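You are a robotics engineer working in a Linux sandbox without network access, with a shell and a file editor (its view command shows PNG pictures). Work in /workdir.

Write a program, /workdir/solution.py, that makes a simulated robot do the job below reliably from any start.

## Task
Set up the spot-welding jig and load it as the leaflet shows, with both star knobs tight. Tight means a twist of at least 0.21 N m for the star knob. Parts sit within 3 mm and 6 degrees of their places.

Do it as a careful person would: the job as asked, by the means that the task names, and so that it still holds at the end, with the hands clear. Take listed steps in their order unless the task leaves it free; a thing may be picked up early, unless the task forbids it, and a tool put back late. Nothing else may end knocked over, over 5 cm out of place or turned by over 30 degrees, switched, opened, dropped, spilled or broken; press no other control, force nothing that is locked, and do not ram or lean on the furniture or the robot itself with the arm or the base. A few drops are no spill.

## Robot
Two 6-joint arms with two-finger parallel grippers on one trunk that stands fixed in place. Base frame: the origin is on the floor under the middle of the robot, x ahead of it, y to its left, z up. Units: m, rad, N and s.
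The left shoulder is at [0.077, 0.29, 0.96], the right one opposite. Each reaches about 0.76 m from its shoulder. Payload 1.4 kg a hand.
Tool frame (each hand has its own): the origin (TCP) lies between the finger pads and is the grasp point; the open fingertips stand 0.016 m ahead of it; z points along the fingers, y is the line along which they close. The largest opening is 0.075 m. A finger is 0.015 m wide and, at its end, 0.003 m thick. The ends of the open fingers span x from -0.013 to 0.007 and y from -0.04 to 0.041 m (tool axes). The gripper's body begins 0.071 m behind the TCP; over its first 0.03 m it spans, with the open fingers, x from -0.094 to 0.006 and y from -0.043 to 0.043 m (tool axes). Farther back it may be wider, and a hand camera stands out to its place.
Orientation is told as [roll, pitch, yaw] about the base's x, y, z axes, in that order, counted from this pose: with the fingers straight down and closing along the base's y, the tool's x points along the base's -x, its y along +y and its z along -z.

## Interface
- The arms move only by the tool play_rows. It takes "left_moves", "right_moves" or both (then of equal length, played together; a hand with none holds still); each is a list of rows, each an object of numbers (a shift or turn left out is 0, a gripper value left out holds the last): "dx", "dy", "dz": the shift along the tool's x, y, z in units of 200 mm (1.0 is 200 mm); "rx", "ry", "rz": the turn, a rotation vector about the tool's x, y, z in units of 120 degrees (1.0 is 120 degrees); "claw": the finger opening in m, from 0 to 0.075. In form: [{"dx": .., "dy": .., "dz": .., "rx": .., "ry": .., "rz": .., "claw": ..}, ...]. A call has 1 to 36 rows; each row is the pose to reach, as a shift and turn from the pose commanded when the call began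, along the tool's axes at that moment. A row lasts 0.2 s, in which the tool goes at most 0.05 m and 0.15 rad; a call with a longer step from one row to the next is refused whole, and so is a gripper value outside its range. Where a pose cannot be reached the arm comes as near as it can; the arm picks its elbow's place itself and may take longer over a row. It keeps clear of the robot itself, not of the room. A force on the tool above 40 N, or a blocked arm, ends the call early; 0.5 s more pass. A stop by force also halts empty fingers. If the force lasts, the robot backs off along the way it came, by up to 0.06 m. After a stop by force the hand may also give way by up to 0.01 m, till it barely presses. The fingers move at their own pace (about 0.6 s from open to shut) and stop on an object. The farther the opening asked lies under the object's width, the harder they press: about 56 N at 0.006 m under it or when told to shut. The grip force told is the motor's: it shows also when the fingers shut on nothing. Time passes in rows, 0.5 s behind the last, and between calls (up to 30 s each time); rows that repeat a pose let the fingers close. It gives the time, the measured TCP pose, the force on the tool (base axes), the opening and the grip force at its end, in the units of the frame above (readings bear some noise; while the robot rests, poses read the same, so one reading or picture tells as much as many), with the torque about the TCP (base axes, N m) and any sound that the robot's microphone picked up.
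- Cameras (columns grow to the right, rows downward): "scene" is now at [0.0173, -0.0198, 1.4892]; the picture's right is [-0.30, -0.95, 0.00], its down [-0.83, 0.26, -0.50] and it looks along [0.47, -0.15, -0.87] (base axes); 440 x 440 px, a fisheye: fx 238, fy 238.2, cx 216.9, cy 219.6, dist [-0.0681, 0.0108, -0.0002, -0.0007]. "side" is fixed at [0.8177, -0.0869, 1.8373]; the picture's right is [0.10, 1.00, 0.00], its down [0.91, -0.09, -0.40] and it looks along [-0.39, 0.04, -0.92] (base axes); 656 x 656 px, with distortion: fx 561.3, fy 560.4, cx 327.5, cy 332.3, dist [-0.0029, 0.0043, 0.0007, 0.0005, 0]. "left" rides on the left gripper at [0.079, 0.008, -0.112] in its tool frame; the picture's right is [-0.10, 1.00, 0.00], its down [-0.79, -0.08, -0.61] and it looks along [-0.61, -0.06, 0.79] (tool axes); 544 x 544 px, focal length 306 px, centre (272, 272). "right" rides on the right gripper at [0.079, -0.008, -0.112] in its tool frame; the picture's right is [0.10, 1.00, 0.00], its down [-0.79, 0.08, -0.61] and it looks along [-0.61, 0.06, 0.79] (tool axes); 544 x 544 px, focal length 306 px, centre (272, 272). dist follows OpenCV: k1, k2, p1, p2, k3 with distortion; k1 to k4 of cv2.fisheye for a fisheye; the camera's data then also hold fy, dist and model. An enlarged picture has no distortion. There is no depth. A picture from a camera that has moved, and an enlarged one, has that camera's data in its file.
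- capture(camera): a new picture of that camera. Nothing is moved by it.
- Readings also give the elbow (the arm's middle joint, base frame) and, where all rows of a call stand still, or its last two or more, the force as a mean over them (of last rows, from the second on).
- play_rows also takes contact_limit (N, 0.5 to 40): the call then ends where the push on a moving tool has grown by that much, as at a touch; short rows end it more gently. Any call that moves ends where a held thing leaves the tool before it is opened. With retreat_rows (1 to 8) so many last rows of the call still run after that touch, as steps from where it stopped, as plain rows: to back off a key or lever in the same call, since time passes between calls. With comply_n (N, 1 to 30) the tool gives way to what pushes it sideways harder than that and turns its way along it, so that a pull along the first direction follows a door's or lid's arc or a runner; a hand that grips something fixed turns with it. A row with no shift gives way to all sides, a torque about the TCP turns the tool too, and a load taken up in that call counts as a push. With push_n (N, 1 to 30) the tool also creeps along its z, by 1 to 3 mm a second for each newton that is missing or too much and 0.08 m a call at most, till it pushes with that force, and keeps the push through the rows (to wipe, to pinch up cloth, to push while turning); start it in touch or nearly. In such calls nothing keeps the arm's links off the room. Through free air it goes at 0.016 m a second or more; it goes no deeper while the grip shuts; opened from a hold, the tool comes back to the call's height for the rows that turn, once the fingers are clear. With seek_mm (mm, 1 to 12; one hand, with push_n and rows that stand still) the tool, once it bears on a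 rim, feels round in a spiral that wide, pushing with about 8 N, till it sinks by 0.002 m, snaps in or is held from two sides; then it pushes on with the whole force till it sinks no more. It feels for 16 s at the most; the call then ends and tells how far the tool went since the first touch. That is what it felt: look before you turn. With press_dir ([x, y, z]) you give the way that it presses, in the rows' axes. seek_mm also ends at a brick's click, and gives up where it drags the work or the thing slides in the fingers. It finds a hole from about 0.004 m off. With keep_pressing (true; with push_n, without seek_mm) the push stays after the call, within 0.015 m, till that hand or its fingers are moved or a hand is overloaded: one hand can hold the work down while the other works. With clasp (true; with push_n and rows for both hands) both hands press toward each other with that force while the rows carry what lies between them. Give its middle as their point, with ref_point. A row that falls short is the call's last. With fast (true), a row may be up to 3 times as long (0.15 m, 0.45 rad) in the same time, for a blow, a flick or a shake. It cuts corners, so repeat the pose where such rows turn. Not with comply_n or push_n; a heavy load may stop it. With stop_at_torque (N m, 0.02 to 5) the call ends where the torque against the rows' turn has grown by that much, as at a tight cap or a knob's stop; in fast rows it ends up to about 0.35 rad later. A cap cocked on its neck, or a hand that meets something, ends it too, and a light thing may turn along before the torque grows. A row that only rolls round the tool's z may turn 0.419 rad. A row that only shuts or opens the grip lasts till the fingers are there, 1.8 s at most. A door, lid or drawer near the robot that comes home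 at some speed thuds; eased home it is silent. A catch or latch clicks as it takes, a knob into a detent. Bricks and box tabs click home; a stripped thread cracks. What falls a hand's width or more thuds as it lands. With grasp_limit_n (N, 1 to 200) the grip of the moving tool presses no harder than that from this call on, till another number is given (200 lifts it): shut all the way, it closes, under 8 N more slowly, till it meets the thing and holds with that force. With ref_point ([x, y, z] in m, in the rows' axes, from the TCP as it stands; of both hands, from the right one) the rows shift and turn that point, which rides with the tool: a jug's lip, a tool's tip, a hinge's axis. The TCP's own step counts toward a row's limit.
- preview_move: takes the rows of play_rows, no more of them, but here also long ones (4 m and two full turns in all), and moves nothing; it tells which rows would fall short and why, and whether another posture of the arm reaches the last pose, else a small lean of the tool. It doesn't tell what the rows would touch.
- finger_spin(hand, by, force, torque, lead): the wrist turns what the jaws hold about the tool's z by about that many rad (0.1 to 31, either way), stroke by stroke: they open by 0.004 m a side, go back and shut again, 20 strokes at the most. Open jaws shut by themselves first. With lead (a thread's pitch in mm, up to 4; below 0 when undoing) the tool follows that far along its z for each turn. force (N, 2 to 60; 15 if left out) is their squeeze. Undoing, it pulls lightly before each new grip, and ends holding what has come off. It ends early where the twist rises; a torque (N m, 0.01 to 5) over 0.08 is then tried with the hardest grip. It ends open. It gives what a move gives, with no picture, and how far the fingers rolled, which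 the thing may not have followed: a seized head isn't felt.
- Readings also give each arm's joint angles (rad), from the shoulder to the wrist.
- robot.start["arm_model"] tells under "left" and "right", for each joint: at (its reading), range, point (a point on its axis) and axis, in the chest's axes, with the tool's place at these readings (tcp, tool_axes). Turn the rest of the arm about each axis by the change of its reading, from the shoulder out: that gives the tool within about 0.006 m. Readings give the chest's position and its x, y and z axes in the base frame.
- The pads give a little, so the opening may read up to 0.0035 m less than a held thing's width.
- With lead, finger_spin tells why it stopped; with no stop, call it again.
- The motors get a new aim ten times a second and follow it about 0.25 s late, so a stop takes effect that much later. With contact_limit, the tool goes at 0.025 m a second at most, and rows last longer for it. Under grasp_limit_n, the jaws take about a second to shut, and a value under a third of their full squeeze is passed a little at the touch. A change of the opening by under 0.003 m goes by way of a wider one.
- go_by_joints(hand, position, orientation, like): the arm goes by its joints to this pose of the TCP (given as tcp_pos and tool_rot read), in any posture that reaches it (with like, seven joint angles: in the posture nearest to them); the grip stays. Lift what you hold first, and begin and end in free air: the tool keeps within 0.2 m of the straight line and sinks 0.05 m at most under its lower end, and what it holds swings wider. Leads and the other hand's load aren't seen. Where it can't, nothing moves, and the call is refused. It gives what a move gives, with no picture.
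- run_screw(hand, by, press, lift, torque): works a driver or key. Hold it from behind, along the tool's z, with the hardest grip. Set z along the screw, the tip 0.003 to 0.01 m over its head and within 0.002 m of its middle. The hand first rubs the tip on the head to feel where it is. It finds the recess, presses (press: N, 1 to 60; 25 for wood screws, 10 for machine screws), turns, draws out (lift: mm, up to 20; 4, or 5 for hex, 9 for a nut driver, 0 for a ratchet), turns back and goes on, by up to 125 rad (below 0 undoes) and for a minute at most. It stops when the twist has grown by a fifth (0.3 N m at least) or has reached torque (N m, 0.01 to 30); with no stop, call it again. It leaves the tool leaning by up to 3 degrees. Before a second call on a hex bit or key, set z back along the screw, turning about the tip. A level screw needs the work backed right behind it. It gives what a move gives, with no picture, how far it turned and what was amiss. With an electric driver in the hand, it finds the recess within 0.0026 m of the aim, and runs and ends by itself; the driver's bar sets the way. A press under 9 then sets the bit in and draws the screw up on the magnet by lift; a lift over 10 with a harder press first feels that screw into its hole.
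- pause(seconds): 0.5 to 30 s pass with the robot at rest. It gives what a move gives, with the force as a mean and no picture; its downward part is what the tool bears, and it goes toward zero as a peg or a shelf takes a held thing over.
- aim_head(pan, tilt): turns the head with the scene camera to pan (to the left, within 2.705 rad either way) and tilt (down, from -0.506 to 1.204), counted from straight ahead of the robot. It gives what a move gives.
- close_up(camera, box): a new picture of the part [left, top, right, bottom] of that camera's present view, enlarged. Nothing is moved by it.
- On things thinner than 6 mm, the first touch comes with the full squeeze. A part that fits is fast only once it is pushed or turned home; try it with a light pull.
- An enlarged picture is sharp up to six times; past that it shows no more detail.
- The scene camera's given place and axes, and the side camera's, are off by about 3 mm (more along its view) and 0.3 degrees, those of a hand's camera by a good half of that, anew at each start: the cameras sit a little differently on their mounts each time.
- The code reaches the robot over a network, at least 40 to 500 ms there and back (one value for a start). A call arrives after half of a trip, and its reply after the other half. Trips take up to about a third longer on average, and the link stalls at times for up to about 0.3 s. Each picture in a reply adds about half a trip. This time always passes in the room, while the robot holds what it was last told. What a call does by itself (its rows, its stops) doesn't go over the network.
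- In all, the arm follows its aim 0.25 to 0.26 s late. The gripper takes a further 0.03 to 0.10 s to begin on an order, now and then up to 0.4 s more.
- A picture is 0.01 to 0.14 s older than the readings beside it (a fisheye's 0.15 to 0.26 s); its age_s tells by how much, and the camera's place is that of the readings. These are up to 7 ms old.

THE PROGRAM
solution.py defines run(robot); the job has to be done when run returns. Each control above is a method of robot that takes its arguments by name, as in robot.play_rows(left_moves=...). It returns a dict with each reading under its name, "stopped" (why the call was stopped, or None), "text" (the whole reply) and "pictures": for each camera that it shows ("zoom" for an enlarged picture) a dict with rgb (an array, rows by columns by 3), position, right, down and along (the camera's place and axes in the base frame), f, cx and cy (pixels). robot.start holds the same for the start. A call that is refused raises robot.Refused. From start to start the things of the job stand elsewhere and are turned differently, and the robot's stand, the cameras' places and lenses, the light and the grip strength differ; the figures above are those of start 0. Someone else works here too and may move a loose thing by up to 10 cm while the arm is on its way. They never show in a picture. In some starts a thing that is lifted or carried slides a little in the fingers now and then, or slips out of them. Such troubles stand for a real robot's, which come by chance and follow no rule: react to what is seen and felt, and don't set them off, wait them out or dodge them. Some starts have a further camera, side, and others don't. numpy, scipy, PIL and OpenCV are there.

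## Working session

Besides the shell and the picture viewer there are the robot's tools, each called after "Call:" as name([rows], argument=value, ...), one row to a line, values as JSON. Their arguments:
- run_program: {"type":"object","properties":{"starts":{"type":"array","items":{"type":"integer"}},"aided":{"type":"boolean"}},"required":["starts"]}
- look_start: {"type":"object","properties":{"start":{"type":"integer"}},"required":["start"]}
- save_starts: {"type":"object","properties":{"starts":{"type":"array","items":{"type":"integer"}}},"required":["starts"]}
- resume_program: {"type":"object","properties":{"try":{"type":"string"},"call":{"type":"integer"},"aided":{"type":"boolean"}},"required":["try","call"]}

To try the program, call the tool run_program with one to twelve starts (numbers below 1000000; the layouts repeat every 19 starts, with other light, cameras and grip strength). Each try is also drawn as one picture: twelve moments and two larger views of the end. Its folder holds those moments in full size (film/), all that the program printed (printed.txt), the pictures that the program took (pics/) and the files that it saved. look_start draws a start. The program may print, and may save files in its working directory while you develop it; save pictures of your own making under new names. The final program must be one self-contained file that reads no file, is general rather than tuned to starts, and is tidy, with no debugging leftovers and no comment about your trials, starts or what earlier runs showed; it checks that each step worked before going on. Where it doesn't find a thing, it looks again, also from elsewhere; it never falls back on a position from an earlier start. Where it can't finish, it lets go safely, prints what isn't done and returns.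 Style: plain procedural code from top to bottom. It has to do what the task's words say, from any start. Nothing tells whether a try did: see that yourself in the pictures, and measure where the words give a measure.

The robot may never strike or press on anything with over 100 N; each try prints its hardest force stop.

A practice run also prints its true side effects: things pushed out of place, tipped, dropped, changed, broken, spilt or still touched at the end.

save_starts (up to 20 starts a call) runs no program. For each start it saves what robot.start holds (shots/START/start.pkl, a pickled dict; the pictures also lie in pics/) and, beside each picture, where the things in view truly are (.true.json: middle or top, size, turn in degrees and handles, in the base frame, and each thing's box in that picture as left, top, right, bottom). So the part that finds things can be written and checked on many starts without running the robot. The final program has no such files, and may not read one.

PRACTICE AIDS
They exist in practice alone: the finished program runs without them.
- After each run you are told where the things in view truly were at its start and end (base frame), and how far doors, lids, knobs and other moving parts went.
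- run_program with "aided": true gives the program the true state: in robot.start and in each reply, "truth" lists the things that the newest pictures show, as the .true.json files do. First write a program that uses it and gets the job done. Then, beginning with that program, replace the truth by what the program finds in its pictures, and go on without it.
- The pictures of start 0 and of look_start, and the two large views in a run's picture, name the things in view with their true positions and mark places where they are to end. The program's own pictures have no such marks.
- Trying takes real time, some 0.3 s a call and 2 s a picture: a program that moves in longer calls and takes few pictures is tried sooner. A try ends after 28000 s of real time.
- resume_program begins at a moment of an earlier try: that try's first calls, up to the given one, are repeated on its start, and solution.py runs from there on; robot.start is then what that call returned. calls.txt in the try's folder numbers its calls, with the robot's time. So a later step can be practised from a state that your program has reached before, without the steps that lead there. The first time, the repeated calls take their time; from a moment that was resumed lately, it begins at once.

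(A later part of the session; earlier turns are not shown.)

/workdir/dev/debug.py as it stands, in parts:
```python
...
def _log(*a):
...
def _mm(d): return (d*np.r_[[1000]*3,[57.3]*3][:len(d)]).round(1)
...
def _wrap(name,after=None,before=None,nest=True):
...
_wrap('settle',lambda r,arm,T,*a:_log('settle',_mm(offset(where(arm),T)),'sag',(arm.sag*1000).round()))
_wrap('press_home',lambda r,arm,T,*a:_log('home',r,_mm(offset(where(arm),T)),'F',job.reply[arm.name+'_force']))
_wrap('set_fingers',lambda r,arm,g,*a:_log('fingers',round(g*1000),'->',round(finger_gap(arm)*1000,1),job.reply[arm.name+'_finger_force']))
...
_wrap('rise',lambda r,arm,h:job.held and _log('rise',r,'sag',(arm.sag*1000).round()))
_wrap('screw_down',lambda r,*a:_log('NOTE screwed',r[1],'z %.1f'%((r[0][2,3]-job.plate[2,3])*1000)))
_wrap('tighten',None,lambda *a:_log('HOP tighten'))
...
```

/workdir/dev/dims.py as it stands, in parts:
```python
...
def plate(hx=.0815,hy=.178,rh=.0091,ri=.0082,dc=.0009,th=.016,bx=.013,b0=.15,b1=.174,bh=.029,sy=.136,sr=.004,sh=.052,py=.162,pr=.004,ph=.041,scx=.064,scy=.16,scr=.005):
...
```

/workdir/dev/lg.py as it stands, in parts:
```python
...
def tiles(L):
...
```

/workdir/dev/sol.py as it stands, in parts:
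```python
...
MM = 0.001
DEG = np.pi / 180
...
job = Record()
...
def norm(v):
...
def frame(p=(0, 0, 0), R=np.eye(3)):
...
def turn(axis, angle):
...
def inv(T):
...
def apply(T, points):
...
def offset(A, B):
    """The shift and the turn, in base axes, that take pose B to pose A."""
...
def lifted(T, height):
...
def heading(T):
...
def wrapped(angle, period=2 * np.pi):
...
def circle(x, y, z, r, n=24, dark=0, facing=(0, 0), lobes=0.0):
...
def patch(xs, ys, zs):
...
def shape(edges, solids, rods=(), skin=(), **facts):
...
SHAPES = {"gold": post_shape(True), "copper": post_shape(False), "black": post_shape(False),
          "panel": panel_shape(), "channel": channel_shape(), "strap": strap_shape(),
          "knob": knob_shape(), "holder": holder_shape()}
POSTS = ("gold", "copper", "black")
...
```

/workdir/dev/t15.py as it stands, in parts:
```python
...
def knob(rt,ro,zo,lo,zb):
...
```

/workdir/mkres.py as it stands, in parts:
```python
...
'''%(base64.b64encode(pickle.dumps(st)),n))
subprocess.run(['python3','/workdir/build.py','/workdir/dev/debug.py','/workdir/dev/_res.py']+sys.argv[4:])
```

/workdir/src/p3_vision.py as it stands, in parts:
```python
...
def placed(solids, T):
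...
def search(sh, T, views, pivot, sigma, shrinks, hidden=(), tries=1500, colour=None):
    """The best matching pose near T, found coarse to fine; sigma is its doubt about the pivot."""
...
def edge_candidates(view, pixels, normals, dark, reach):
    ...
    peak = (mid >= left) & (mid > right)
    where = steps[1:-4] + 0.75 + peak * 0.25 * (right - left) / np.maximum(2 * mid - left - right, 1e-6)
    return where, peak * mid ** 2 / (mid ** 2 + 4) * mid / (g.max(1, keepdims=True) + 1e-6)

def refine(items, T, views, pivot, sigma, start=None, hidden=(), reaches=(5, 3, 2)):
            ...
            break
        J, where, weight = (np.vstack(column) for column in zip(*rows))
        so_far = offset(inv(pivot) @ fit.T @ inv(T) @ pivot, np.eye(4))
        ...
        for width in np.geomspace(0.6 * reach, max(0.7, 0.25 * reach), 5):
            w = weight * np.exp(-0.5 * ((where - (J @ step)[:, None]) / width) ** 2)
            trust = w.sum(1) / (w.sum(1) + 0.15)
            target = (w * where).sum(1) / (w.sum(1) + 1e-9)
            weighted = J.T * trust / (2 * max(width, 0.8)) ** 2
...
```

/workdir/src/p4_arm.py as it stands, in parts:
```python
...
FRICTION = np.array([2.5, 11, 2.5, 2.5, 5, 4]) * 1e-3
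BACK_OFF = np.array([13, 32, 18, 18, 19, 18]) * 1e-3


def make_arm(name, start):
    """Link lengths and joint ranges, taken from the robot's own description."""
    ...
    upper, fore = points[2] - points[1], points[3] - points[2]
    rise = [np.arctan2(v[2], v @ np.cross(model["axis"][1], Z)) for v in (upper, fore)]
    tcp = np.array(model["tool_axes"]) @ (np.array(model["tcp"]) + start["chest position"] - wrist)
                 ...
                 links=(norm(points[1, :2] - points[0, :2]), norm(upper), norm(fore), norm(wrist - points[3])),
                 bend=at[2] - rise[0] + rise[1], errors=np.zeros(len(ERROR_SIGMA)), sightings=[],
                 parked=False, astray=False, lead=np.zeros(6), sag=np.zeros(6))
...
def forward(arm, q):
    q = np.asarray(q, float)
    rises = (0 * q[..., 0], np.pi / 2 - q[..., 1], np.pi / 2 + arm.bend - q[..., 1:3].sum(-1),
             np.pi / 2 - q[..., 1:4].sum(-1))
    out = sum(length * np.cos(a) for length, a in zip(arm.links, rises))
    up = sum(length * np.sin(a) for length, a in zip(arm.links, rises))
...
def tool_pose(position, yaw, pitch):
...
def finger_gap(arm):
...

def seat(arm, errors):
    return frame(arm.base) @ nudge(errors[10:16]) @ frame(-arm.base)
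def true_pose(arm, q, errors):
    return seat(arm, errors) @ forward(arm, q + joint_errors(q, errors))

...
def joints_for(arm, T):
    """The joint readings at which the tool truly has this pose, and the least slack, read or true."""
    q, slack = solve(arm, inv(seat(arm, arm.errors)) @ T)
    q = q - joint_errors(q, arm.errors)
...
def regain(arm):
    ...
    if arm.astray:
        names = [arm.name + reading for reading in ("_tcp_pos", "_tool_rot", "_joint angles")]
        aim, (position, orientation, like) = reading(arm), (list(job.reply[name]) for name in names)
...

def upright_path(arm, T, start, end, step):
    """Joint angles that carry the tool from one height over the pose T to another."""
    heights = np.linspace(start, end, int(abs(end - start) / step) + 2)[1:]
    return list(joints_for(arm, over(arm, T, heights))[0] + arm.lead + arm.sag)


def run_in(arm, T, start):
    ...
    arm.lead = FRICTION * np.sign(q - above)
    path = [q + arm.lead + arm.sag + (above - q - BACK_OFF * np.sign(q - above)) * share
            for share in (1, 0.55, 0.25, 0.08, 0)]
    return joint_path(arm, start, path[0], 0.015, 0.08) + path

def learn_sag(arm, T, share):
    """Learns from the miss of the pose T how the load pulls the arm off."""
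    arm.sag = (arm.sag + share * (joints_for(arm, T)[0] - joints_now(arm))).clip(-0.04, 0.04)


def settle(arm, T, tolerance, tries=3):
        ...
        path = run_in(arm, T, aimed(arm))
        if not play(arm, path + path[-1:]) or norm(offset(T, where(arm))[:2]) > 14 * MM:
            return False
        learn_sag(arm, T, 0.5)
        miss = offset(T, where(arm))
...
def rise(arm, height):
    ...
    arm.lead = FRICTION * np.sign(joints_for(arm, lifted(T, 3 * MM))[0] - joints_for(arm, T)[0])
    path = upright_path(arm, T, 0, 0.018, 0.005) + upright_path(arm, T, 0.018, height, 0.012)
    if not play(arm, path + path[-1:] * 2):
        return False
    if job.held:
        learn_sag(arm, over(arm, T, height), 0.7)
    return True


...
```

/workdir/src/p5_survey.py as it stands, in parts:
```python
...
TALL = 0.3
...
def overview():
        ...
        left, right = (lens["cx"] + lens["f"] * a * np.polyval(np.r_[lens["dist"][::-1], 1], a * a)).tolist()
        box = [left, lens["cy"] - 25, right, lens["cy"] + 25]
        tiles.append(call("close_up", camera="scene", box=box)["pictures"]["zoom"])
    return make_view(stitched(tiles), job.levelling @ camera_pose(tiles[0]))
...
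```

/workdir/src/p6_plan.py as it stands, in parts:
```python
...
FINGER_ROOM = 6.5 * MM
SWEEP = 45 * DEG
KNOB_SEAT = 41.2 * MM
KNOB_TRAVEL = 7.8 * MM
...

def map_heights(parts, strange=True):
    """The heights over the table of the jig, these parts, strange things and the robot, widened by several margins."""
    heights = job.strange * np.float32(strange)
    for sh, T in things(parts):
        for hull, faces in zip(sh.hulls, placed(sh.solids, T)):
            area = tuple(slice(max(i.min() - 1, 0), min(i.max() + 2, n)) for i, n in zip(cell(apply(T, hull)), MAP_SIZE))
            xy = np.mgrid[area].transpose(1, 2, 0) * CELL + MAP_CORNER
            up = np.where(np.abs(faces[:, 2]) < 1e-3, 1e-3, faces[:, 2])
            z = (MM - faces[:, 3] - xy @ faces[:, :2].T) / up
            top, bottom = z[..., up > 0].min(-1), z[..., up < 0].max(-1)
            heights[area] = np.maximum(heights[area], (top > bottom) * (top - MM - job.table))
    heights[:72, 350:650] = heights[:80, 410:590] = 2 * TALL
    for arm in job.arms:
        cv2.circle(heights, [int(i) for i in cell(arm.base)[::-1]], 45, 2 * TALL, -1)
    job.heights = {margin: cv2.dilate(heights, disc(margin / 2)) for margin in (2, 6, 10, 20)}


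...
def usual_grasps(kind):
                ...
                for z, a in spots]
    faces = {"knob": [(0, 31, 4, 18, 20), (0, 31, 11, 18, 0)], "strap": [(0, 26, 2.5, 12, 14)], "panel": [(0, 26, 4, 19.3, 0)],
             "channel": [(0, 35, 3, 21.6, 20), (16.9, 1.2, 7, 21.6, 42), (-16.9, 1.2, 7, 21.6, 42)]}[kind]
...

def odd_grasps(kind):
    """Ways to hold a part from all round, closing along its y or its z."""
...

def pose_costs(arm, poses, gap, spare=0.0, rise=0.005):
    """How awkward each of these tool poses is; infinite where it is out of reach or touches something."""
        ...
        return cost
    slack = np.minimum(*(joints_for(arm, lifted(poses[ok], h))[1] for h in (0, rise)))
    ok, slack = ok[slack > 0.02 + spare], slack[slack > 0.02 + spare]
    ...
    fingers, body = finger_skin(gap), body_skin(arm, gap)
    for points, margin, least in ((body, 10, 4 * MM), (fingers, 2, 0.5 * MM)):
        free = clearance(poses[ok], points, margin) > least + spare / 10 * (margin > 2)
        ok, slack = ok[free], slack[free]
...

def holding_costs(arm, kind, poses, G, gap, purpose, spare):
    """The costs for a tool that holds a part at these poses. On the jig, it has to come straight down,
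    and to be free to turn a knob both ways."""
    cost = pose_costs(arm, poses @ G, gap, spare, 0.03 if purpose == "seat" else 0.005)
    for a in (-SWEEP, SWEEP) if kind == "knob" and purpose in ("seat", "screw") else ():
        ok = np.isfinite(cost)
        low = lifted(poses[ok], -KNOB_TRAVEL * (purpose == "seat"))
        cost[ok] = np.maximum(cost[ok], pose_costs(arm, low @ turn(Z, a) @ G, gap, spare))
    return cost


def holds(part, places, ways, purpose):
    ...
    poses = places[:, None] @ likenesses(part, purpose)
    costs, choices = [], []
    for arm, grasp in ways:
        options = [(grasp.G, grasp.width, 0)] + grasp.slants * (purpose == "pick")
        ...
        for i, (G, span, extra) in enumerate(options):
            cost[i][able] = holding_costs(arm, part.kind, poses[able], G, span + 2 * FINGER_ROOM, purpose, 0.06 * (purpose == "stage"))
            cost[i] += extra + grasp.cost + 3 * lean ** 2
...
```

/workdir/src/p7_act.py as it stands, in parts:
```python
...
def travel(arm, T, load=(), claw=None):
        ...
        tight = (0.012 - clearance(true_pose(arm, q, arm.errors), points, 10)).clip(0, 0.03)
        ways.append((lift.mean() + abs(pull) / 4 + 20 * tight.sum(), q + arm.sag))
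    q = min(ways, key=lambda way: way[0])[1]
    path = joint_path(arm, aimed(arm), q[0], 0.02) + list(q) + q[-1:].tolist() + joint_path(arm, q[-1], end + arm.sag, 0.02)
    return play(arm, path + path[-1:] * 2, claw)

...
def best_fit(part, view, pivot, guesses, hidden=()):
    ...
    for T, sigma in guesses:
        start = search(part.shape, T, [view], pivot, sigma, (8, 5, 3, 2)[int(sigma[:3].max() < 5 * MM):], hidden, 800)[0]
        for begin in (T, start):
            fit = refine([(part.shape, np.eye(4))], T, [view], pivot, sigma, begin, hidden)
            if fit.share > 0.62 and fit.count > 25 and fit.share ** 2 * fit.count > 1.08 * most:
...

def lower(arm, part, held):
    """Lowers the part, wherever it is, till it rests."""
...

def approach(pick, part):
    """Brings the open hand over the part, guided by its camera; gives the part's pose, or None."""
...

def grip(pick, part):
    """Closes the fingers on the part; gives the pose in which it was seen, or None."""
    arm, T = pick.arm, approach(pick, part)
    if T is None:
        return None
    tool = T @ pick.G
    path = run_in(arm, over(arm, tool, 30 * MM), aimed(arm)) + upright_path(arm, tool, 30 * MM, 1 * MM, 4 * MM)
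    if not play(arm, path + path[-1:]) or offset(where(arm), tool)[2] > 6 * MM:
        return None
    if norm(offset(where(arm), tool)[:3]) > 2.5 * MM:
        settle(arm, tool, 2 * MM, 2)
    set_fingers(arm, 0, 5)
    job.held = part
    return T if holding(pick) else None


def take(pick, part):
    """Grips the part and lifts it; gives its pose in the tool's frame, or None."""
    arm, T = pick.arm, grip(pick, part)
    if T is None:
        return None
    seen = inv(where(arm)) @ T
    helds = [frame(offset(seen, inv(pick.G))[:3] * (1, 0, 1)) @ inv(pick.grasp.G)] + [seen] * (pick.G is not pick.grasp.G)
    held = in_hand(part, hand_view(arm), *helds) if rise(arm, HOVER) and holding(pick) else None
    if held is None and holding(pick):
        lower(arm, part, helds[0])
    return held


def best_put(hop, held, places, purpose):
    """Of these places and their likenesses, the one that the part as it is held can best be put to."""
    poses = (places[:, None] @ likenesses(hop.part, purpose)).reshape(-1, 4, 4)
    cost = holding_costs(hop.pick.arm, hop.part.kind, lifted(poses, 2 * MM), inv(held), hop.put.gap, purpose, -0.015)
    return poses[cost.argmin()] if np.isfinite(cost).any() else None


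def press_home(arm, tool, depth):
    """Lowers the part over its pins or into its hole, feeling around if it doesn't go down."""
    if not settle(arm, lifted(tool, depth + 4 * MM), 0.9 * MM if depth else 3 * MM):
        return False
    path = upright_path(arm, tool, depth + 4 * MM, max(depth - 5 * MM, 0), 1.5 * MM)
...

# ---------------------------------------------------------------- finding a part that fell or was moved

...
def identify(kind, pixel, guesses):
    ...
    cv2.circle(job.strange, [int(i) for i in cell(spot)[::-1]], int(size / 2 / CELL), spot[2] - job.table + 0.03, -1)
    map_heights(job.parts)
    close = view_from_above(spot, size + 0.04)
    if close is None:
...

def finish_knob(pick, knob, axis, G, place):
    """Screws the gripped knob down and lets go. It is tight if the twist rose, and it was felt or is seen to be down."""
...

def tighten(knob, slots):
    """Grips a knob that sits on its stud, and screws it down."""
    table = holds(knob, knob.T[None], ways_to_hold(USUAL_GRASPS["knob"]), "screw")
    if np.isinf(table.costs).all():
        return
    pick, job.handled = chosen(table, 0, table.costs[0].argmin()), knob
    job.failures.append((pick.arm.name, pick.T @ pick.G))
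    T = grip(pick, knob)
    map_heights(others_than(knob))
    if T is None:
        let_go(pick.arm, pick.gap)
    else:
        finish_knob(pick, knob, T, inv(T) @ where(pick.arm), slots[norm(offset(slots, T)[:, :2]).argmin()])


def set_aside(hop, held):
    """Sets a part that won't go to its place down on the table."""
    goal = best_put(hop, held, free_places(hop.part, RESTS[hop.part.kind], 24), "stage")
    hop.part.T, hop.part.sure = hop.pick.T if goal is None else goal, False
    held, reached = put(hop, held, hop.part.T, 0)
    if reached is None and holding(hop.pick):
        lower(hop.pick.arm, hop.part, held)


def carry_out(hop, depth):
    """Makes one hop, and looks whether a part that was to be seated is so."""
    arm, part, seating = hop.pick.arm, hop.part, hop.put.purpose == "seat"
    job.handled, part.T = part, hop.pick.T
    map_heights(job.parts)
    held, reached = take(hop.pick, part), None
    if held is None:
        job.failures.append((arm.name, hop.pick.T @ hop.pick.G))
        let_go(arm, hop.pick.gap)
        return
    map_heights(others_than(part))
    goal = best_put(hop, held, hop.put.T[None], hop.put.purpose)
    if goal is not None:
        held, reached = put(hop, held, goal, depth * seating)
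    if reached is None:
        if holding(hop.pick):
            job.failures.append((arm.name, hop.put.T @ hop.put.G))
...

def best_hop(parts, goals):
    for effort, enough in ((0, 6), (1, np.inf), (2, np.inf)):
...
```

```bash
cd /workdir; cat dev/t26.py; cat dev/t12.py; ls runs; ls runs/018_start19
```

```text
from rr import *
import re
out={}
NAME=dict(gold='locating',copper='backing',black='rest',knob='knob',strap='strap')
for run,starts in ((15,(22,24,26,27,29)),(18,(19,20,23,30,31,33,36,37))):
  for s in starts:
    R=Run(run,s); L=open(R.dir+'/log.txt').read().split('\n'); R.state(R.states()[-1]); last=None
    for l in L:
        m=re.search(r'HOP (\w+) (left|right)',l)
        if m: kind=m.group(1); arm=job.arms[m.group(2)=='right']; hop=l; last=None
        m=re.search(r'settle \[(.*?)\] sag \[(.*?)\]',l)
        if m: last=(int(l.split()[0]),np.array(m.group(1).split(),float))
        if ' home ' in l and last and kind in NAME and kind!='strap' and ('seat' in hop or 'final True' in hop):
            n,miss=last; job.reply=r=R.by[n][3]; T=where(arm); last=None
            t=min([t for t in r['truth'] if NAME[kind] in t['name']],key=lambda t:norm(t['centre']-T[:3,3])); c=np.array(t['centre'])*1000
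            g=np.round((c[:2]-(10,0))/50)*50+(10,0)
            if kind=='knob':
                py=round((job.plate[1,3])*20)*50; g[1]=py+136*np.sign(c[1]-py)
            f=unit(np.cross(T[:3,1],Z))[:2]; f*=np.sign(-f@T[:2,0]); e=c[:2]-g; b=e-miss[:2]; p=np.arctan2(-T[2,0],-T[2,2])/DEG
            if norm(b)<6: out.setdefault('knob' if kind=='knob' else 'post',[]).append((p,b@f,b@(-f[1],f[0]),e@f,c[2]-miss[2]-dict(knob=822.6,gold=790).get(kind,783),'push_n' in R.by[int(l.split()[0])][2],s))
for k,v in out.items():
    v=np.array(v,float)
    for lo,hi in((-40,5),(5,25),(25,42),(42,65)):
        m=(v[:,0]>lo)&(v[:,0]<=hi)
        if m.any(): print(k,lo,hi,m.sum(),'fwd,left,truefwd,z',v[m,1:5].mean(0).round(2),v[m,1:5].std(0).round(2))
    print(v[v[:,5]>0].round(1))
from tt import *
def world(s,dx=0):
    st=pickle.load(open(f'/workdir/shots/{s}/start.pkl','rb')); job.reply=st
    job.arms=[make_arm(n,st) for n in('left','right')]
    for a in job.arms: a.errors[10]=dx; a.sightings=[0]*5
    tr=json.load(open(glob.glob(f'/workdir/shots/{s}/pics/*scene*.true.json')[0])); tr=tr['things'] if isinstance(tr,dict) else tr
    h=[t for t in tr if t['name'].startswith('blue')][0]['centre']
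    job.table=.74; job.plate=frame(({6:.507,14:.507,17:.557}.get(s,.457),{11:0,18:.2}.get(s,round((h[1]-.275)*20)/20),.758)); job.parts=[]; job.failures=[]
    for t in tr:
        if t['name'] in KIND:
            k,T,ly=truth_pose(t,.74)
            if ly: T=resting(SHAPES[k],ON_SIDE,*T[:2,3],{4:85,5:89,7:88,10:-13,11:-92,18:-8}[s]*DEG,.74)
            job.parts.append(Record(kind=k,shape=SHAPES[k],T=T,seated=False,sure=True,tight=False))
    g=np.stack(np.meshgrid(np.arange(500)*CELL,np.arange(1000)*CELL-1-job.plate[1,3],indexing='ij'))
    leaf=(g[0]>job.plate[0,3]+.25)&(abs(g[1]-.05)<.23)
    job.top=((g[0]>.233)&(abs(g[1])<.64)&~leaf).astype(np.uint8); job.strange=((leaf|((abs(g[1])>.73)&(g[0]>.22)))*TALL).astype(np.float32)
import json
def desc(c):
    T=c.T@c.G; return '%s p%d s%d'%(c.arm.name[0],round(np.arctan2(-T[2,0],-T[2,2])/DEG),round(np.arcsin(T[2,1])/DEG))
if __name__=='__main__':
  for s in [int(a) for a in sys.argv[2:]] or range(19):
    world(s,float(sys.argv[1])); t=time.time(); out=[]; n=0
    if lacking(): print('lack',lacking())
    for kind,slots,_ in STEPS:
        slots=[job.plate@x for x in slots]; k=0
        while slots and k<12:
            k+=1; P=[p for p in job.parts if p.kind==kind and not p.seated]
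            h=best_hop(P,np.array(slots))
            if not h:
                out.append('FAIL:%s%s'%(kind,[p.T[:2,3].round(3).tolist() for p in P]))
                for p,x in zip(P,slots): p.T=x; p.seated=True
                break
            h.final=h.put.purpose=='seat'; h.part.T=h.put.T; n+=1
            h.goal=int(np.argmin([norm(x[:3,3]-h.put.T[:3,3]) for x in slots])) if h.final else None
            if h.goal is not None: slots.pop(h.goal); h.part.seated=True
            if h.goal is None or h.cost>7: out.append('%s(%s>%s%s %.1f)'%(kind[:3],desc(h.pick),desc(h.put)[2:-3],'' if h.goal is not None else '*'+'O'*h.pick.grasp.odd+'T'*(h.put.purpose=='tip'),h.cost))
    print(s,n,'hops',round(time.time()-t),'s',' '.join(out),flush=True)
002_start0
003_start5
004_start0
004_start3
004_start8
005_start3
005_start8
006_start3
007_start1
007_start10
007_start11
007_start14
007_start17
007_start18
007_start2
007_start4
007_start5
007_start6
007_start7
007_start9
008_start1
008_start2
009_start3
009_start9
010_start0
010_start1
010_start13
010_start2
010_start4
010_start9
011_start2
012_start2
013_start13
014_start13
015_start22
015_start24
015_start25
015_start26
015_start27
015_start29
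016_start0
017_start3
018_start19
018_start20
018_start23
018_start30
018_start31
018_start33
018_start36
018_start37
calls.pkl
calls.txt
dbg
film
film.png
log.txt
pics
printed.txt
solution.py
```

```bash
cd /workdir; python3 - <<'EOF'
import re
def sub(path, old, new, count=1):
    s=open(path).read()
    assert s.count(old)>=1, (path, old)
    if count==1: assert s.count(old)==1, (path, old, s.count(old))
    open(path,'w').write(s.replace(old,new))
p='src/p4_arm.py'
sub(p,'''BACK_OFF = np.array([13, 32, 18, 18, 19, 18]) * 1e-3
''','''BACK_OFF = np.array([13, 32, 18, 18, 19, 18]) * 1e-3
COMPLIANCE = np.array([0, 11, 14, 105, 125, 0]) * 1e-3
WEIGHTS = {"gold": 1.2, "copper": 1.4, "black": 1.3, "panel": 3.4, "channel": 1.05, "strap": 1.6, "knob": 0.1}
''')
sub(p,'''def upright_path(arm, T, start, end, step):
    """Joint angles that carry the tool from one height over the pose T to another."""
    heights = np.linspace(start, end, int(abs(end - start) / step) + 2)[1:]
    return list(joints_for(arm, over(arm, T, heights))[0] + arm.lead + arm.sag)
''','''def braced(arm, q):
    """The aim that keeps the joints at q, although they give way under the part that is held."""
    levers = (forward(arm, q[..., None, :] + np.eye(6) * 1e-3)[..., 2, 3] - forward(arm, q)[..., None, 2, 3]) * 1e3
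    return q + arm.sag + COMPLIANCE * levers * (WEIGHTS[job.held.kind] if job.held else 0)


def upright_path(arm, T, start, end, step):
    """Joint angles that carry the tool from one height over the pose T to another."""
    heights = np.linspace(start, end, int(abs(end - start) / step) + 2)[1:]
    return list(braced(arm, joints_for(arm, over(arm, T, heights))[0]) + arm.lead)
''')
sub(p,'''    path = [q + arm.lead + arm.sag + (above - q - BACK_OFF * np.sign(q - above)) * share
''','''    path = [braced(arm, q) + arm.lead + (above - q - BACK_OFF * np.sign(q - above)) * share
''')
sub(p,'''    """Learns from the miss of the pose T how the load pulls the arm off."""
    arm.sag = (arm.sag + share * (joints_for(arm, T)[0] - joints_now(arm))).clip(-0.04, 0.04)
''','''    """Learns from the miss of the pose T how far the joints stay behind their aim."""
    arm.sag = (arm.sag + share * (joints_for(arm, T)[0] - joints_now(arm))).clip(-0.03, 0.03)
''')
sub(p,'''norm(offset(T, where(arm))[:2]) > 14 * MM''','''norm(offset(T, where(arm))[:3]) > 14 * MM''')
sub(p,'''    path = upright_path(arm, T, 0, 0.018, 0.005) + upright_path(arm, T, 0.018, height, 0.012)
    if not play(arm, path + path[-1:] * 2):
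        return False
    if job.held:
        learn_sag(arm, over(arm, T, height), 0.7)
    return True
''','''    slow = min(height, 18 * MM)
    path = upright_path(arm, T, 0, slow, 5 * MM) + upright_path(arm, T, slow, height, 12 * MM)
    return play(arm, path + path[-1:] * 2)
''')
sub(p,'learn_sag(arm, T, share):','learn_sag(arm, T):')
sub(p,'(arm.sag + share * (joints_for(arm, T)[0] - joints_now(arm)))','(arm.sag + (joints_for(arm, T)[0] - joints_now(arm)) / 2)')
sub(p,'learn_sag(arm, T, 0.5)','learn_sag(arm, T)')
sub(p,'def seat(arm, errors):','def base_shift(arm, errors):')
sub(p,'return seat(arm, errors) @','return base_shift(arm, errors) @')
sub(p,'inv(seat(arm, arm.errors))','inv(base_shift(arm, arm.errors))')
sub(p,'''    rise = [np.arctan2''','''    slopes = [np.arctan2''')
sub(p,'at[2] - rise[0] + rise[1]','at[2] - slopes[0] + slopes[1]')
sub(p,'''    rises = (0 * q[..., 0], np.pi / 2 - q[..., 1], np.pi / 2 + arm.bend - q[..., 1:3].sum(-1),
             np.pi''','''    slopes = (0 * q[..., 0], np.pi / 2 - q[..., 1], np.pi / 2 + arm.bend - q[..., 1:3].sum(-1),
              np.pi''')
sub(p,'zip(arm.links, rises)','zip(arm.links, slopes)',2)
sub(p,'''names = [arm.name + reading for reading in''','''names = [arm.name + suffix for suffix in''')

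p='src/p6_plan.py'
sub(p,'''SWEEP = 45 * DEG
''','''LOBE = 60 * DEG
''')
sub(p,'''def map_heights(parts, strange=True):
    """The heights over the table of the jig, these parts, strange things and the robot, widened by several margins."""
    heights = job.strange * np.float32(strange)
    for sh, T in things(parts):
        for hull, faces in zip(sh.hulls, placed(sh.solids, T)):
            area = tuple(slice(max(i.min() - 1, 0), min(i.max() + 2, n)) for i, n in zip(cell(apply(T, hull)), MAP_SIZE))
            xy = np.mgrid[area].transpose(1, 2, 0) * CELL + MAP_CORNER
            up = np.where(np.abs(faces[:, 2]) < 1e-3, 1e-3, faces[:, 2])
            z = (MM - faces[:, 3] - xy @ faces[:, :2].T) / up
            top, bottom = z[..., up > 0].min(-1), z[..., up < 0].max(-1)
            heights[area] = np.maximum(heights[area], (top > bottom) * (top - MM - job.table))
    heights[:72, 350:650] = heights[:80, 410:590] = 2 * TALL
    for arm in job.arms:
        cv2.circle(heights, [int(i) for i in cell(arm.base)[::-1]], 45, 2 * TALL, -1)
    job.heights = {margin: cv2.dilate(heights, disc(margin / 2)) for margin in (2, 6, 10, 20)}
''','''def with_things(heights, items):
    heights = heights.copy()
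    for sh, T in items:
        for hull, faces in zip(sh.hulls, placed(sh.solids, T)):
            area = tuple(slice(max(i.min() - 1, 0), min(i.max() + 2, n)) for i, n in zip(cell(apply(T, hull)), MAP_SIZE))
            xy = np.mgrid[area].transpose(1, 2, 0) * CELL + MAP_CORNER
            up = np.where(np.abs(faces[:, 2]) < 1e-3, 1e-3, faces[:, 2])
            z = (MM - faces[:, 3] - xy @ faces[:, :2].T) / up
            top, bottom = z[..., up > 0].min(-1), z[..., up < 0].max(-1)
            heights[area] = np.maximum(heights[area], (top > bottom) * (top - MM - job.table))
    return heights


def map_heights(parts, target=None, strange=True):
    """The heights over the table of the jig, these parts, strange things and the robot, widened by several margins.

    The part that is to be gripped counts for all margins but 0.
    """
    around = with_things(job.strange * np.float32(strange), things(parts))
    heights = with_things(around, [(target.shape, target.T)] if target else [])
    heights[:72, 350:650] = heights[:80, 410:590] = 2 * TALL
    for arm in job.arms:
        cv2.circle(heights, [int(i) for i in cell(arm.base)[::-1]], 45, 2 * TALL, -1)
    job.heights = {0: around, **{margin: cv2.dilate(heights, disc(margin / 2)) for margin in (2, 6, 10, 20)}}
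''')
s=open(p).read()
a=s.index('    faces = {"knob"'); b=s.index('def odd_grasps')
s=s[:a]+'''    faces = {"knob": [(0, 31, 4, 18, 20), (0, 31, 9, 18, 0)], "strap": [(0, 26, 2.5, 12, 14)], "panel": [(0, 26, 4, 19.3, 0)],
             "channel": [(0, 35, 3, 21.6, 20), (16.9, 1.2, 7, 21.6, 42), (-16.9, 1.2, 7, 21.6, 42)]}[kind]
    along = {"knob": (0, -3), "strap": (-12, 12, -30, 30), "panel": (0, -25, 25), "channel": (0, -25, 25, -48, 48)}[kind]
    grasps, pad = [], patch(np.linspace(-6, 7, 6), 0, np.arange(-8, 17)) * MM
    for x, (y, width, floor, top, most) in [(x, face) for x in along for face in faces]:
        for pitch, flip in [(a * DEG, flip) for a in PITCHES for flip in (0, np.pi)[:1 + (kind == "strap")]]:
            G = tool_pose((0, y * MM, floor * MM + tip_depth(pitch)), flip, pitch)
            touch = apply(G, pad)
            touch = touch[(touch[:, 2] < top * MM) & (touch[:, 2] > 7 * MM * (kind == "knob"))]
            G = frame(X * (x * MM - touch[:, 0].mean())) @ G
            cost = ((width < 5) + (x / 40) ** 2 + abs(x) / 1.5 * (kind == "knob")) / 2
            grasps.append(make_grasp(G, width, cost + 4 * (floor > 8), odd=floor > 8))
            grasps[-1].slants = [(turn(Z, a * DEG) @ G, 35 * MM, 3) for a in (-20, 20) if kind == "knob"]
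            for a, side in [(a, side) for a in np.linspace(0, most, 4)[1:] * DEG for side in (-1, 1) if most]:
                low = 2 + 10 * np.sin(a)
                span = width * np.cos(a) + (top - low) * np.sin(a)
                tips = (0, y + side * (span * np.cos(a) - width) / 2, low + span * np.sin(a) / 2)
                tip = frame(np.array(tips) * MM) @ turn(X, side * a) @ frame(np.array((0, -y, -floor)) * MM)
                grasps[-1].slants.append((tip @ G, span * MM, 0.5 + a / (20 * DEG)))
    return grasps


'''+s[b:]
open(p,'w').write(s)
sub(p,'spare=0.0, rise=0.005):','spare=0.0, headroom=5 * MM):')
sub(p,'for h in (0, rise)))','for h in (0, headroom)))')
sub(p,'''    for points, margin, least in ((body, 10, 4 * MM), (fingers, 2, 0.5 * MM)):
''','''    for points, margin, least in ((body, 10, 4 * MM), (fingers, 2, 0.5 * MM), (finger_skin(gap - 2 * FINGER_ROOM), 0, 0.5 * MM)):
''')
sub(p,'''    and to be free to turn a knob both ways."""
    cost = pose_costs(arm, poses @ G, gap, spare, 0.03 if purpose == "seat" else 0.005)
    for a in (-SWEEP, SWEEP) if kind == "knob" and purpose in ("seat", "screw") else ():
        ok = np.isfinite(cost)
        low = lifted(poses[ok], -KNOB_TRAVEL * (purpose == "seat"))
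        cost[ok] = np.maximum(cost[ok], pose_costs(arm, low @ turn(Z, a) @ G, gap, spare))
    return cost
''','''    and to be free to turn a knob by a lobe."""
    cost = pose_costs(arm, poses @ G, gap, spare, 30 * MM if purpose == "seat" else 5 * MM)
    for a in (0, -LOBE / 2, -LOBE) if kind == "knob" and purpose in ("seat", "screw") else ():
        ok = np.isfinite(cost)
        low = frame(np.outer(job.plate[2, 3] + KNOB_SEAT - poses[ok, 2, 3], Z)) @ poses[ok]
        cost[ok] = np.maximum(cost[ok], pose_costs(arm, low @ turn(Z, a) @ G, gap, spare, 15 * MM))
    return cost
''')
sub(p,'''    costs, choices = [], []
''','''    costs, choices, spare = [], [], {"stage": 0.06, "screw": -0.015}.get(purpose, 0)
''')
sub(p,'purpose, 0.06 * (purpose == "stage"))','purpose, spare)')
sub(p,'''    map_heights(job.parts)
    ways = ways_to_hold''','''    map_heights(others_than(part), part)
    ways = ways_to_hold''')

p='src/p7_act.py'
sub(p,'''q + arm.sag))
    q = min(ways, key=lambda way: way[0])[1]
    path = joint_path(arm, aimed(arm), q[0], 0.02) + list(q) + q[-1:].tolist() + joint_path(arm, q[-1], end + arm.sag, 0.02)
''','''q))
    q = braced(arm, min(ways, key=lambda way: way[0])[1])
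    path = joint_path(arm, aimed(arm), q[0], 0.02) + [*q, q[-1]] + joint_path(arm, q[-1], braced(arm, end), 0.02)
''')
s=open(p).read()
a=s.index('def lower(arm, part, held)'); b=s.index('def approach(')
s=s[:a]+s[b:]
a=s.index('def grip(pick, part)'); b=s.index('# ---------------------------------------------------------------- finding a part that fell')
s=s[:a]+'''def grip(pick, part):
    """Closes the fingers on the part, and notes the pose in which it was seen; False if they don't hold it."""
    arm, T = pick.arm, approach(pick, part)
    if T is None:
        return False
    pick.T, tool = T, T @ pick.G
    path = run_in(arm, over(arm, tool, 30 * MM), aimed(arm)) + upright_path(arm, tool, 30 * MM, 1 * MM, 4 * MM)
    if not play(arm, path + path[-1:]) or offset(where(arm), tool)[2] > 6 * MM:
        return False
    if norm(offset(where(arm), tool)[:3]) > 2.5 * MM:
        settle(arm, tool, 2 * MM, 2)
    set_fingers(arm, 0, 5)
    job.held = part
    return holding(pick)


def put_back(pick):
    """Lowers the hand, which hovers where it gripped, with what it holds."""
    path = upright_path(pick.arm, pick.T @ pick.G, HOVER, 0, 4 * MM)
    play(pick.arm, path + path[-1:])


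def take(pick, part):
    """Grips the part and lifts it; gives its pose in the tool's frame, or None."""
    if not grip(pick, part):
        return None
    arm, seen = pick.arm, inv(where(pick.arm)) @ pick.T
    helds = [frame(offset(seen, inv(pick.G))[:3] * (1, 0, 1)) @ inv(pick.grasp.G)] + [seen] * (pick.G is not pick.grasp.G)
    held = in_hand(part, hand_view(arm), *helds) if rise(arm, HOVER) and holding(pick) else None
    if held is None and holding(pick):
        put_back(pick)
    return held


def best_put(hop, held, places, purpose):
    """Of these places and their likenesses, the one that the part as it is held can best be put to."""
    poses = (places[:, None] @ likenesses(hop.part, purpose)).reshape(-1, 4, 4)
    cost = holding_costs(hop.pick.arm, hop.part.kind, lifted(poses, 2 * MM), inv(held), hop.put.gap, purpose, -0.015)
    return poses[cost.argmin()] if np.isfinite(cost).any() else None


def press_home(arm, tool, depth, feel=False):
    """Lowers the part over its pins or into its hole, and may feel around for them; gives the height that is left."""
    if not settle(arm, lifted(tool, depth + 4 * MM), 0.7 * MM if depth else 3 * MM, 4):
        return np.inf
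    path = upright_path(arm, tool, depth + 4 * MM, max(depth - 5 * MM, 0), 1.5 * MM)
    path += upright_path(arm, tool, max(depth - 5 * MM, 0), -3 * MM, 3 * MM)
    play(arm, path + path[-1:])
    if feel and job.held and offset(where(arm), tool)[2] > 2.5 * MM:
        play(arm, [aimed(arm)] * 2, push_n=8, seek_mm=6, press_dir=(-arm.aim[2, :3]).tolist())
    return offset(where(arm), tool)[2]


# The camera judges distance worst, so each press is shifted along its line of sight; in mm.
PRESSES = {"knob": (-0.7, -2, 0.6, -0.7, -3, 1.8), **{kind: (0.5, 1.7, -0.7, 0.5) for kind in POSTS},
           **{kind: (0, 0, 0) for kind in ("panel", "channel", "strap")}}


def set_down(arm, kind, target, held, depth, press):
    """Lowers the part onto the target; False if it doesn't get there. A post that has entered its hole drops home."""
    if not depth:
        return press_home(arm, target @ inv(held), 0) < 6 * MM
    sight = (target @ inv(held) @ arm.mount)[:3, 2]
    target = frame(sight * (1, 1, 0) * PRESSES[kind][press] * MM) @ target
    if kind == "knob":
        return press_home(arm, target @ inv(held), depth) < 6 * MM and start_thread(arm, target, inv(held))
    if kind in POSTS:
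        return press_home(arm, target @ inv(held), depth, press == 3) < depth - 3 * MM
    return press_home(arm, target @ inv(held), depth, True) < 3 * MM


def put(hop, held, places, purpose, depth=0.0):
    """Carries the part to one of the places and sets it there, still in the grip; on the jig it sinks by depth over its guide.

    Gives the pose held, and the place, or None if it was missed.
    """
    arm, part, shift, press = hop.pick.arm, hop.part, np.eye(4), 0
    for _ in range(len(PRESSES[part.kind]) + 4):
        goal = best_put(hop, held, places, purpose)
        if goal is None or not holding(hop.pick) or press == len(PRESSES[part.kind]):
            break
        tool = shift @ goal @ inv(held)
        if (travel(arm, over(arm, tool, depth + 22 * MM), apply(held, part.shape.edges[::3, :3])) and holding(hop.pick)
                and settle(arm, over(arm, tool, depth + 14 * MM), 2.5 * MM, 2)):
            view = hand_view(arm)
            seen = in_hand(part, view, held)
            held = held if seen is None else seen
            jig = sight_jig(arm, view, [(part.shape, view.tool @ held)]) if depth else None
            shift = shift if jig is None else jig @ inv(job.plate)
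            change = offset(shift @ goal @ inv(held), tool)
            if (depth and seen is None) or norm(change[:3]) > 4 * MM or norm(change[3:]) > 2.5 * DEG:
                continue
            if set_down(arm, part.kind, shift @ goal, held, depth, press) and holding(hop.pick):
                return held, goal
            press += 1
        if holding(hop.pick):
            rise(arm, 30 * MM)
    return held, None


# ---------------------------------------------------------------- the knobs

THREAD = 1.25 * MM / (2 * np.pi)
TWIST = 0.45
KNOB_GAP = 48 * MM


def arc(arm, axis, G, start, end, sink=0.0):
    """Joint angles that turn the tool about the upright axis, and lower it by sink on the way."""
    share = np.linspace(0, 1, int(abs(end - start) / 0.12) + 2)[1:]
    poses = frame(-sink * share[:, None] * Z) @ axis @ turn(Z, start + (end - start) * share) @ G
    return list(braced(arm, joints_for(arm, poses)[0]))


def start_thread(arm, axis, G):
    """Turns the knob that is pressed on its stud, and tells by a light pull whether the thread has taken it."""
    path = arc(arm, lifted(axis, -5 * MM), G, 0, -LOBE)
    play(arm, path + path[-1:], stop_at_torque=TWIST)
    regain(arm)
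    before = where(arm)
    rise(arm, 12 * MM)
    return offset(where(arm), before)[2] < 6 * MM


def regrip(arm, axis, G, start, end):
    """Opens the fingers, turns them about the knob and closes them again."""
    set_fingers(arm, KNOB_GAP, 3)
    regain(arm)
    tool = axis @ turn(Z, end) @ G
    for angle in (start, end, end):
        path = arc(arm, axis, G, angle, end)
        play(arm, path + path[-1:])
        learn_sag(arm, tool)
        if norm(offset(where(arm), tool)[:3]) < 2.5 * MM:
            break
    set_fingers(arm, 0, 1)


def screw_down(arm, seat, height, G):
    """Turns the gripped knob, this high over its seat, stroke by stroke till the twist stops a fresh grip at once.

    Gives its turn and its height as they were felt, and whether that stop came.
    """
    angles = np.arange(-180, 181, 5) * DEG
    free = np.isfinite(sum(pose_costs(arm, lifted(seat, h) @ turn(Z, angles) @ G, KNOB_GAP, 0.01) for h in (0, height)))
    high = max(angles[36 + np.r_[free[36:], False].argmin() - 1], 0)
    low = min(angles[36 - np.r_[free[36::-1], False].argmin() + 1], -LOBE)
    stroke = np.clip((high - low + 0.01) // LOBE, 1, 3) * LOBE
    end, at, stops = (high + low - stroke) / 2, 0, 0
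    while height > -3.5 * MM and stops < 5 and abs(finger_gap(arm) - SHAPES["knob"].width) < 5 * MM:
        regain(arm)
        path = arc(arm, lifted(seat, max(height, 0)), G, at, end, THREAD * (at - end))
        stopped = not play(arm, path, stop_at_torque=TWIST)
        turned = np.pi / 2 + wrapped(at - heading(inv(seat) @ where(arm) @ inv(G)) - np.pi / 2) if stopped else at - end
        height, at = height - THREAD * turned, at - turned
        if stops and turned < 25 * DEG and "torque" in str(job.reply["stopped"]):
            return at, height, True
        start = at + max((end + stroke + 0.01 - at) // LOBE, 0) * LOBE
        regrip(arm, lifted(seat, max(height, 0) + MM), G, at, start)
        at, stops = start, stops + stopped
    return at, height, False


'''+s[b:]
a=s.index('def finish_knob('); b=s.index('def best_hop(')
s=s[:a]+'''def tighten(knob, slots):
    """Grips a knob that sits on its stud and screws it down. It is tight if the twist rose, and it was felt or is seen to be down."""
    map_heights(others_than(knob), knob)
    table = holds(knob, knob.T[None], ways_to_hold(USUAL_GRASPS["knob"]), "screw")
    if np.isinf(table.costs).all():
        return
    pick, place = chosen(table, 0, table.costs[0].argmin()), slots[norm(offset(slots, knob.T)[:, :2]).argmin()]
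    arm, job.handled = pick.arm, knob
    job.failures.append((arm.name, pick.T @ pick.G))
    if not grip(pick, knob):
        let_go(arm, pick.gap)
        return
    seat = lifted(place, -KNOB_TRAVEL) @ turn(Z, heading(inv(place) @ where(arm) @ inv(pick.G)))
    jig = sight_jig(arm, hand_view(arm), [(knob.shape, pick.T)])
    shift = np.eye(4) if jig is None else jig @ inv(job.plate)
    turned, height, stopped = screw_down(arm, shift @ seat, offset(knob.T, seat)[2], pick.G)
    let_go(arm, KNOB_GAP)
    knob.T = lifted(seat, max(height, 0)) @ turn(Z, turned)
    seen = look_at(arm, knob, knob.T)
    knob.tight = stopped and min(offset(T, seat)[2] for T in (knob.T, seen) if T is not None) < 2.5 * MM
    check_seat(knob, knob.T if knob.tight else seen, [place])


def set_aside(hop, held):
    """Sets a part that won't go to its place down on the table, or else back where it was taken."""
    arm, part = hop.pick.arm, hop.part
    held, goal = put(hop, held, free_places(part, RESTS[part.kind], 24), "stage")
    if goal is None and holding(hop.pick):
        travel(arm, over(arm, hop.pick.T @ hop.pick.G, HOVER), apply(held, part.shape.edges[::3, :3]))
        put_back(hop.pick)
    part.T, part.sure = hop.pick.T if goal is None else goal, False


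def carry_out(hop, depth):
    """Makes one hop, and looks whether a part that was to be seated is so."""
    arm, part, purpose = hop.pick.arm, hop.part, hop.put.purpose
    job.handled, part.T = part, hop.pick.T
    map_heights(job.parts)
    held = take(hop.pick, part)
    if held is None:
        job.failures.append((arm.name, part.T @ hop.pick.G))
        let_go(arm, hop.pick.gap)
        return
    map_heights(others_than(part))
    held, goal = put(hop, held, hop.put.T[None], purpose, depth * (purpose == "seat"))
    if goal is None and holding(hop.pick):
        job.failures.append((arm.name, hop.put.T @ hop.put.G))
        set_aside(hop, held)
    let_go(arm, hop.put.gap)
    if goal is not None:
        part.T, part.sure = goal, purpose != "tip"
        if purpose == "seat":
            check_seat(part, look_at(arm, part, goal), [goal])


'''+s[b:]
open(p,'w').write(s)
sub(p,'''        for begin in (T, start):
            fit = refine([(part.shape, np.eye(4))], T, [view], pivot, sigma, begin, hidden)''','''        for start in (T, found):
            fit = refine([(part.shape, np.eye(4))], T, [view], pivot, sigma, start, hidden)''')
sub(p,'''        start = search(part.shape, T, [view], pivot, sigma, (8''','''        found = search(part.shape, T, [view], pivot, sigma, (8''')
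p='src/p3_vision.py'
s=open(p).read()
s=s.replace('    where = steps[1:-4]','    spots = steps[1:-4]').replace('return where, peak','return spots, peak').replace('J, where, weight','J, spots, weight').replace('((where - (J','((spots - (J').replace('(w * where)','(w * spots)')
open(p,'w').write(s)
p='src/p5_survey.py'
sub(p,'''        box = [left, lens["cy"] - 25, right, lens["cy"] + 25]
        tiles.append(call("close_up", camera="scene", box=box)''','''        part = [left, lens["cy"] - 25, right, lens["cy"] + 25]
        tiles.append(call("close_up", camera="scene", box=part)''')
p='dev/debug.py'
sub(p,'''_wrap('press_home',lambda r,arm,T,*a:_log('home',r,''','''_wrap('start_thread',lambda r,arm,T,G:_log('NOTE thread',r,_mm(offset(where(arm),T@turn(Z,-LOBE)@G)),'F',job.reply[arm.name+'_force']))
_wrap('set_down',lambda r,arm,k,T,h,d,press:r or _log('NOTE missed',k,press))
_wrap('regrip',lambda r,arm,axis,G,a,b:_log('regrip',_mm(offset(where(arm),axis@turn(Z,b)@G)),'sag',(arm.sag*1000).round()))
_wrap('press_home',lambda r,arm,T,*a:_log('home',''')
sub(p,'''_log('NOTE screwed',r[1],'z %.1f'%((r[0][2,3]-job.plate[2,3])*1000))''','''_log('NOTE screwed',r[2],'z %.1f'%(r[1]*1000))''')
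EOF
python3 build.py dev/debug.py; python3 dev/lint.py; cd dev; (OMP_NUM_THREADS=1 timeout 560 python3 t12.py 0 17 0 1 2 3 4 5 6 7 8 > ../v/a.txt 2>&1 &) ; OMP_NUM_THREADS=1 timeout 560 python3 t12.py 0 9 10 11 13 14 15 16 18; cat ../v/a.txt
```

```text
shadow circle x
shadow circle y
unused local rectangle z
unused local rectangle corner
unused local rectangle step
shadow rectangle y
shadow rectangle x
unused local box y0
unused local box y1
unused local box z0
unused local box z1
shadow box x
shadow box y
shadow drum x
unused local drum x
shadow drum y
unused local drum y
unused local drum a
shadow shape s
shadow strap_shape x
shadow channel_shape s
shadow channel_shape x
shadow panel_shape s
shadow panel_shape x
shadow panel_shape y
shadow plate_shape x
shadow plate_shape y
shadow plate_shape s
unused local placed T
shadow outline x
shadow outline y
shadow edge_maps s
unused local search shrink
shadow refine s
shadow solve s
unused local joint_path stops
shadow stitched s
shadow resting x
shadow resting y
shadow examine kind
shadow candidates kind
shadow new_part kind
shadow lacking kind
shadow detect kind
shadow survey kind
unused local others_than part
shadow usual_grasps kind
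unused local usual_grasps faces
shadow usual_grasps x
shadow usual_grasps y
shadow odd_grasps kind
shadow odd_grasps x
shadow holding_costs kind
unused local ways_to_hold grasps
unused local in_hand helds
shadow set_down kind
shadow suspects kind
unused local dropped pixel
shadow identify kind
shadow slot x
shadow slot y
shadow run kind
undefined set()
unused {'run', 'ON_SIDE', 'odd_grasps', 'usual_grasps'}
lines 1803 long [(183, 133), (1320, 131), (1326, 131), (1597, 133), (1600, 141), (1669, 134), (1796, 132)]
9 15 hops 37 s 
10 16 hops 40 s gol(l p20 s0>p20* 11.3)
11 15 hops 38 s bla(l p-30 s0>p60 8.6)
13 16 hops 41 s pan(r p0 s0>p0* 6.7) cha(l p44 s-20>p44 7.2)
14 16 hops 33 s gol(l p34 s0>p34* 7.4)
15 17 hops 38 s bla(l p20 s0>p20* 5.2) kno(l p0 s-13>p0* 6.1)
16 16 hops 36 s kno(l p40 s0>p40* 7.4)
18 16 hops 39 s bla(l p30 s0>p30* 11.9)
17 16 hops 34 s gol(l p53 s0>p53 9.7) kno(l p50 s0>p50*O 20.8)
0 16 hops 42 s str(r p-10 s5>p-10* 6.7)
1 16 hops 34 s gol(l p53 s0>p53 8.6) pan(r p10 s0>p10* 5.5)
2 16 hops 49 s cha(r p-10 s-13>p-10* 6.6)
3 15 hops 34 s 
4 16 hops 36 s bla(l p0 s0>p0* 10.2)
5 16 hops 37 s cop(l p0 s0>p0* 10.1)
```

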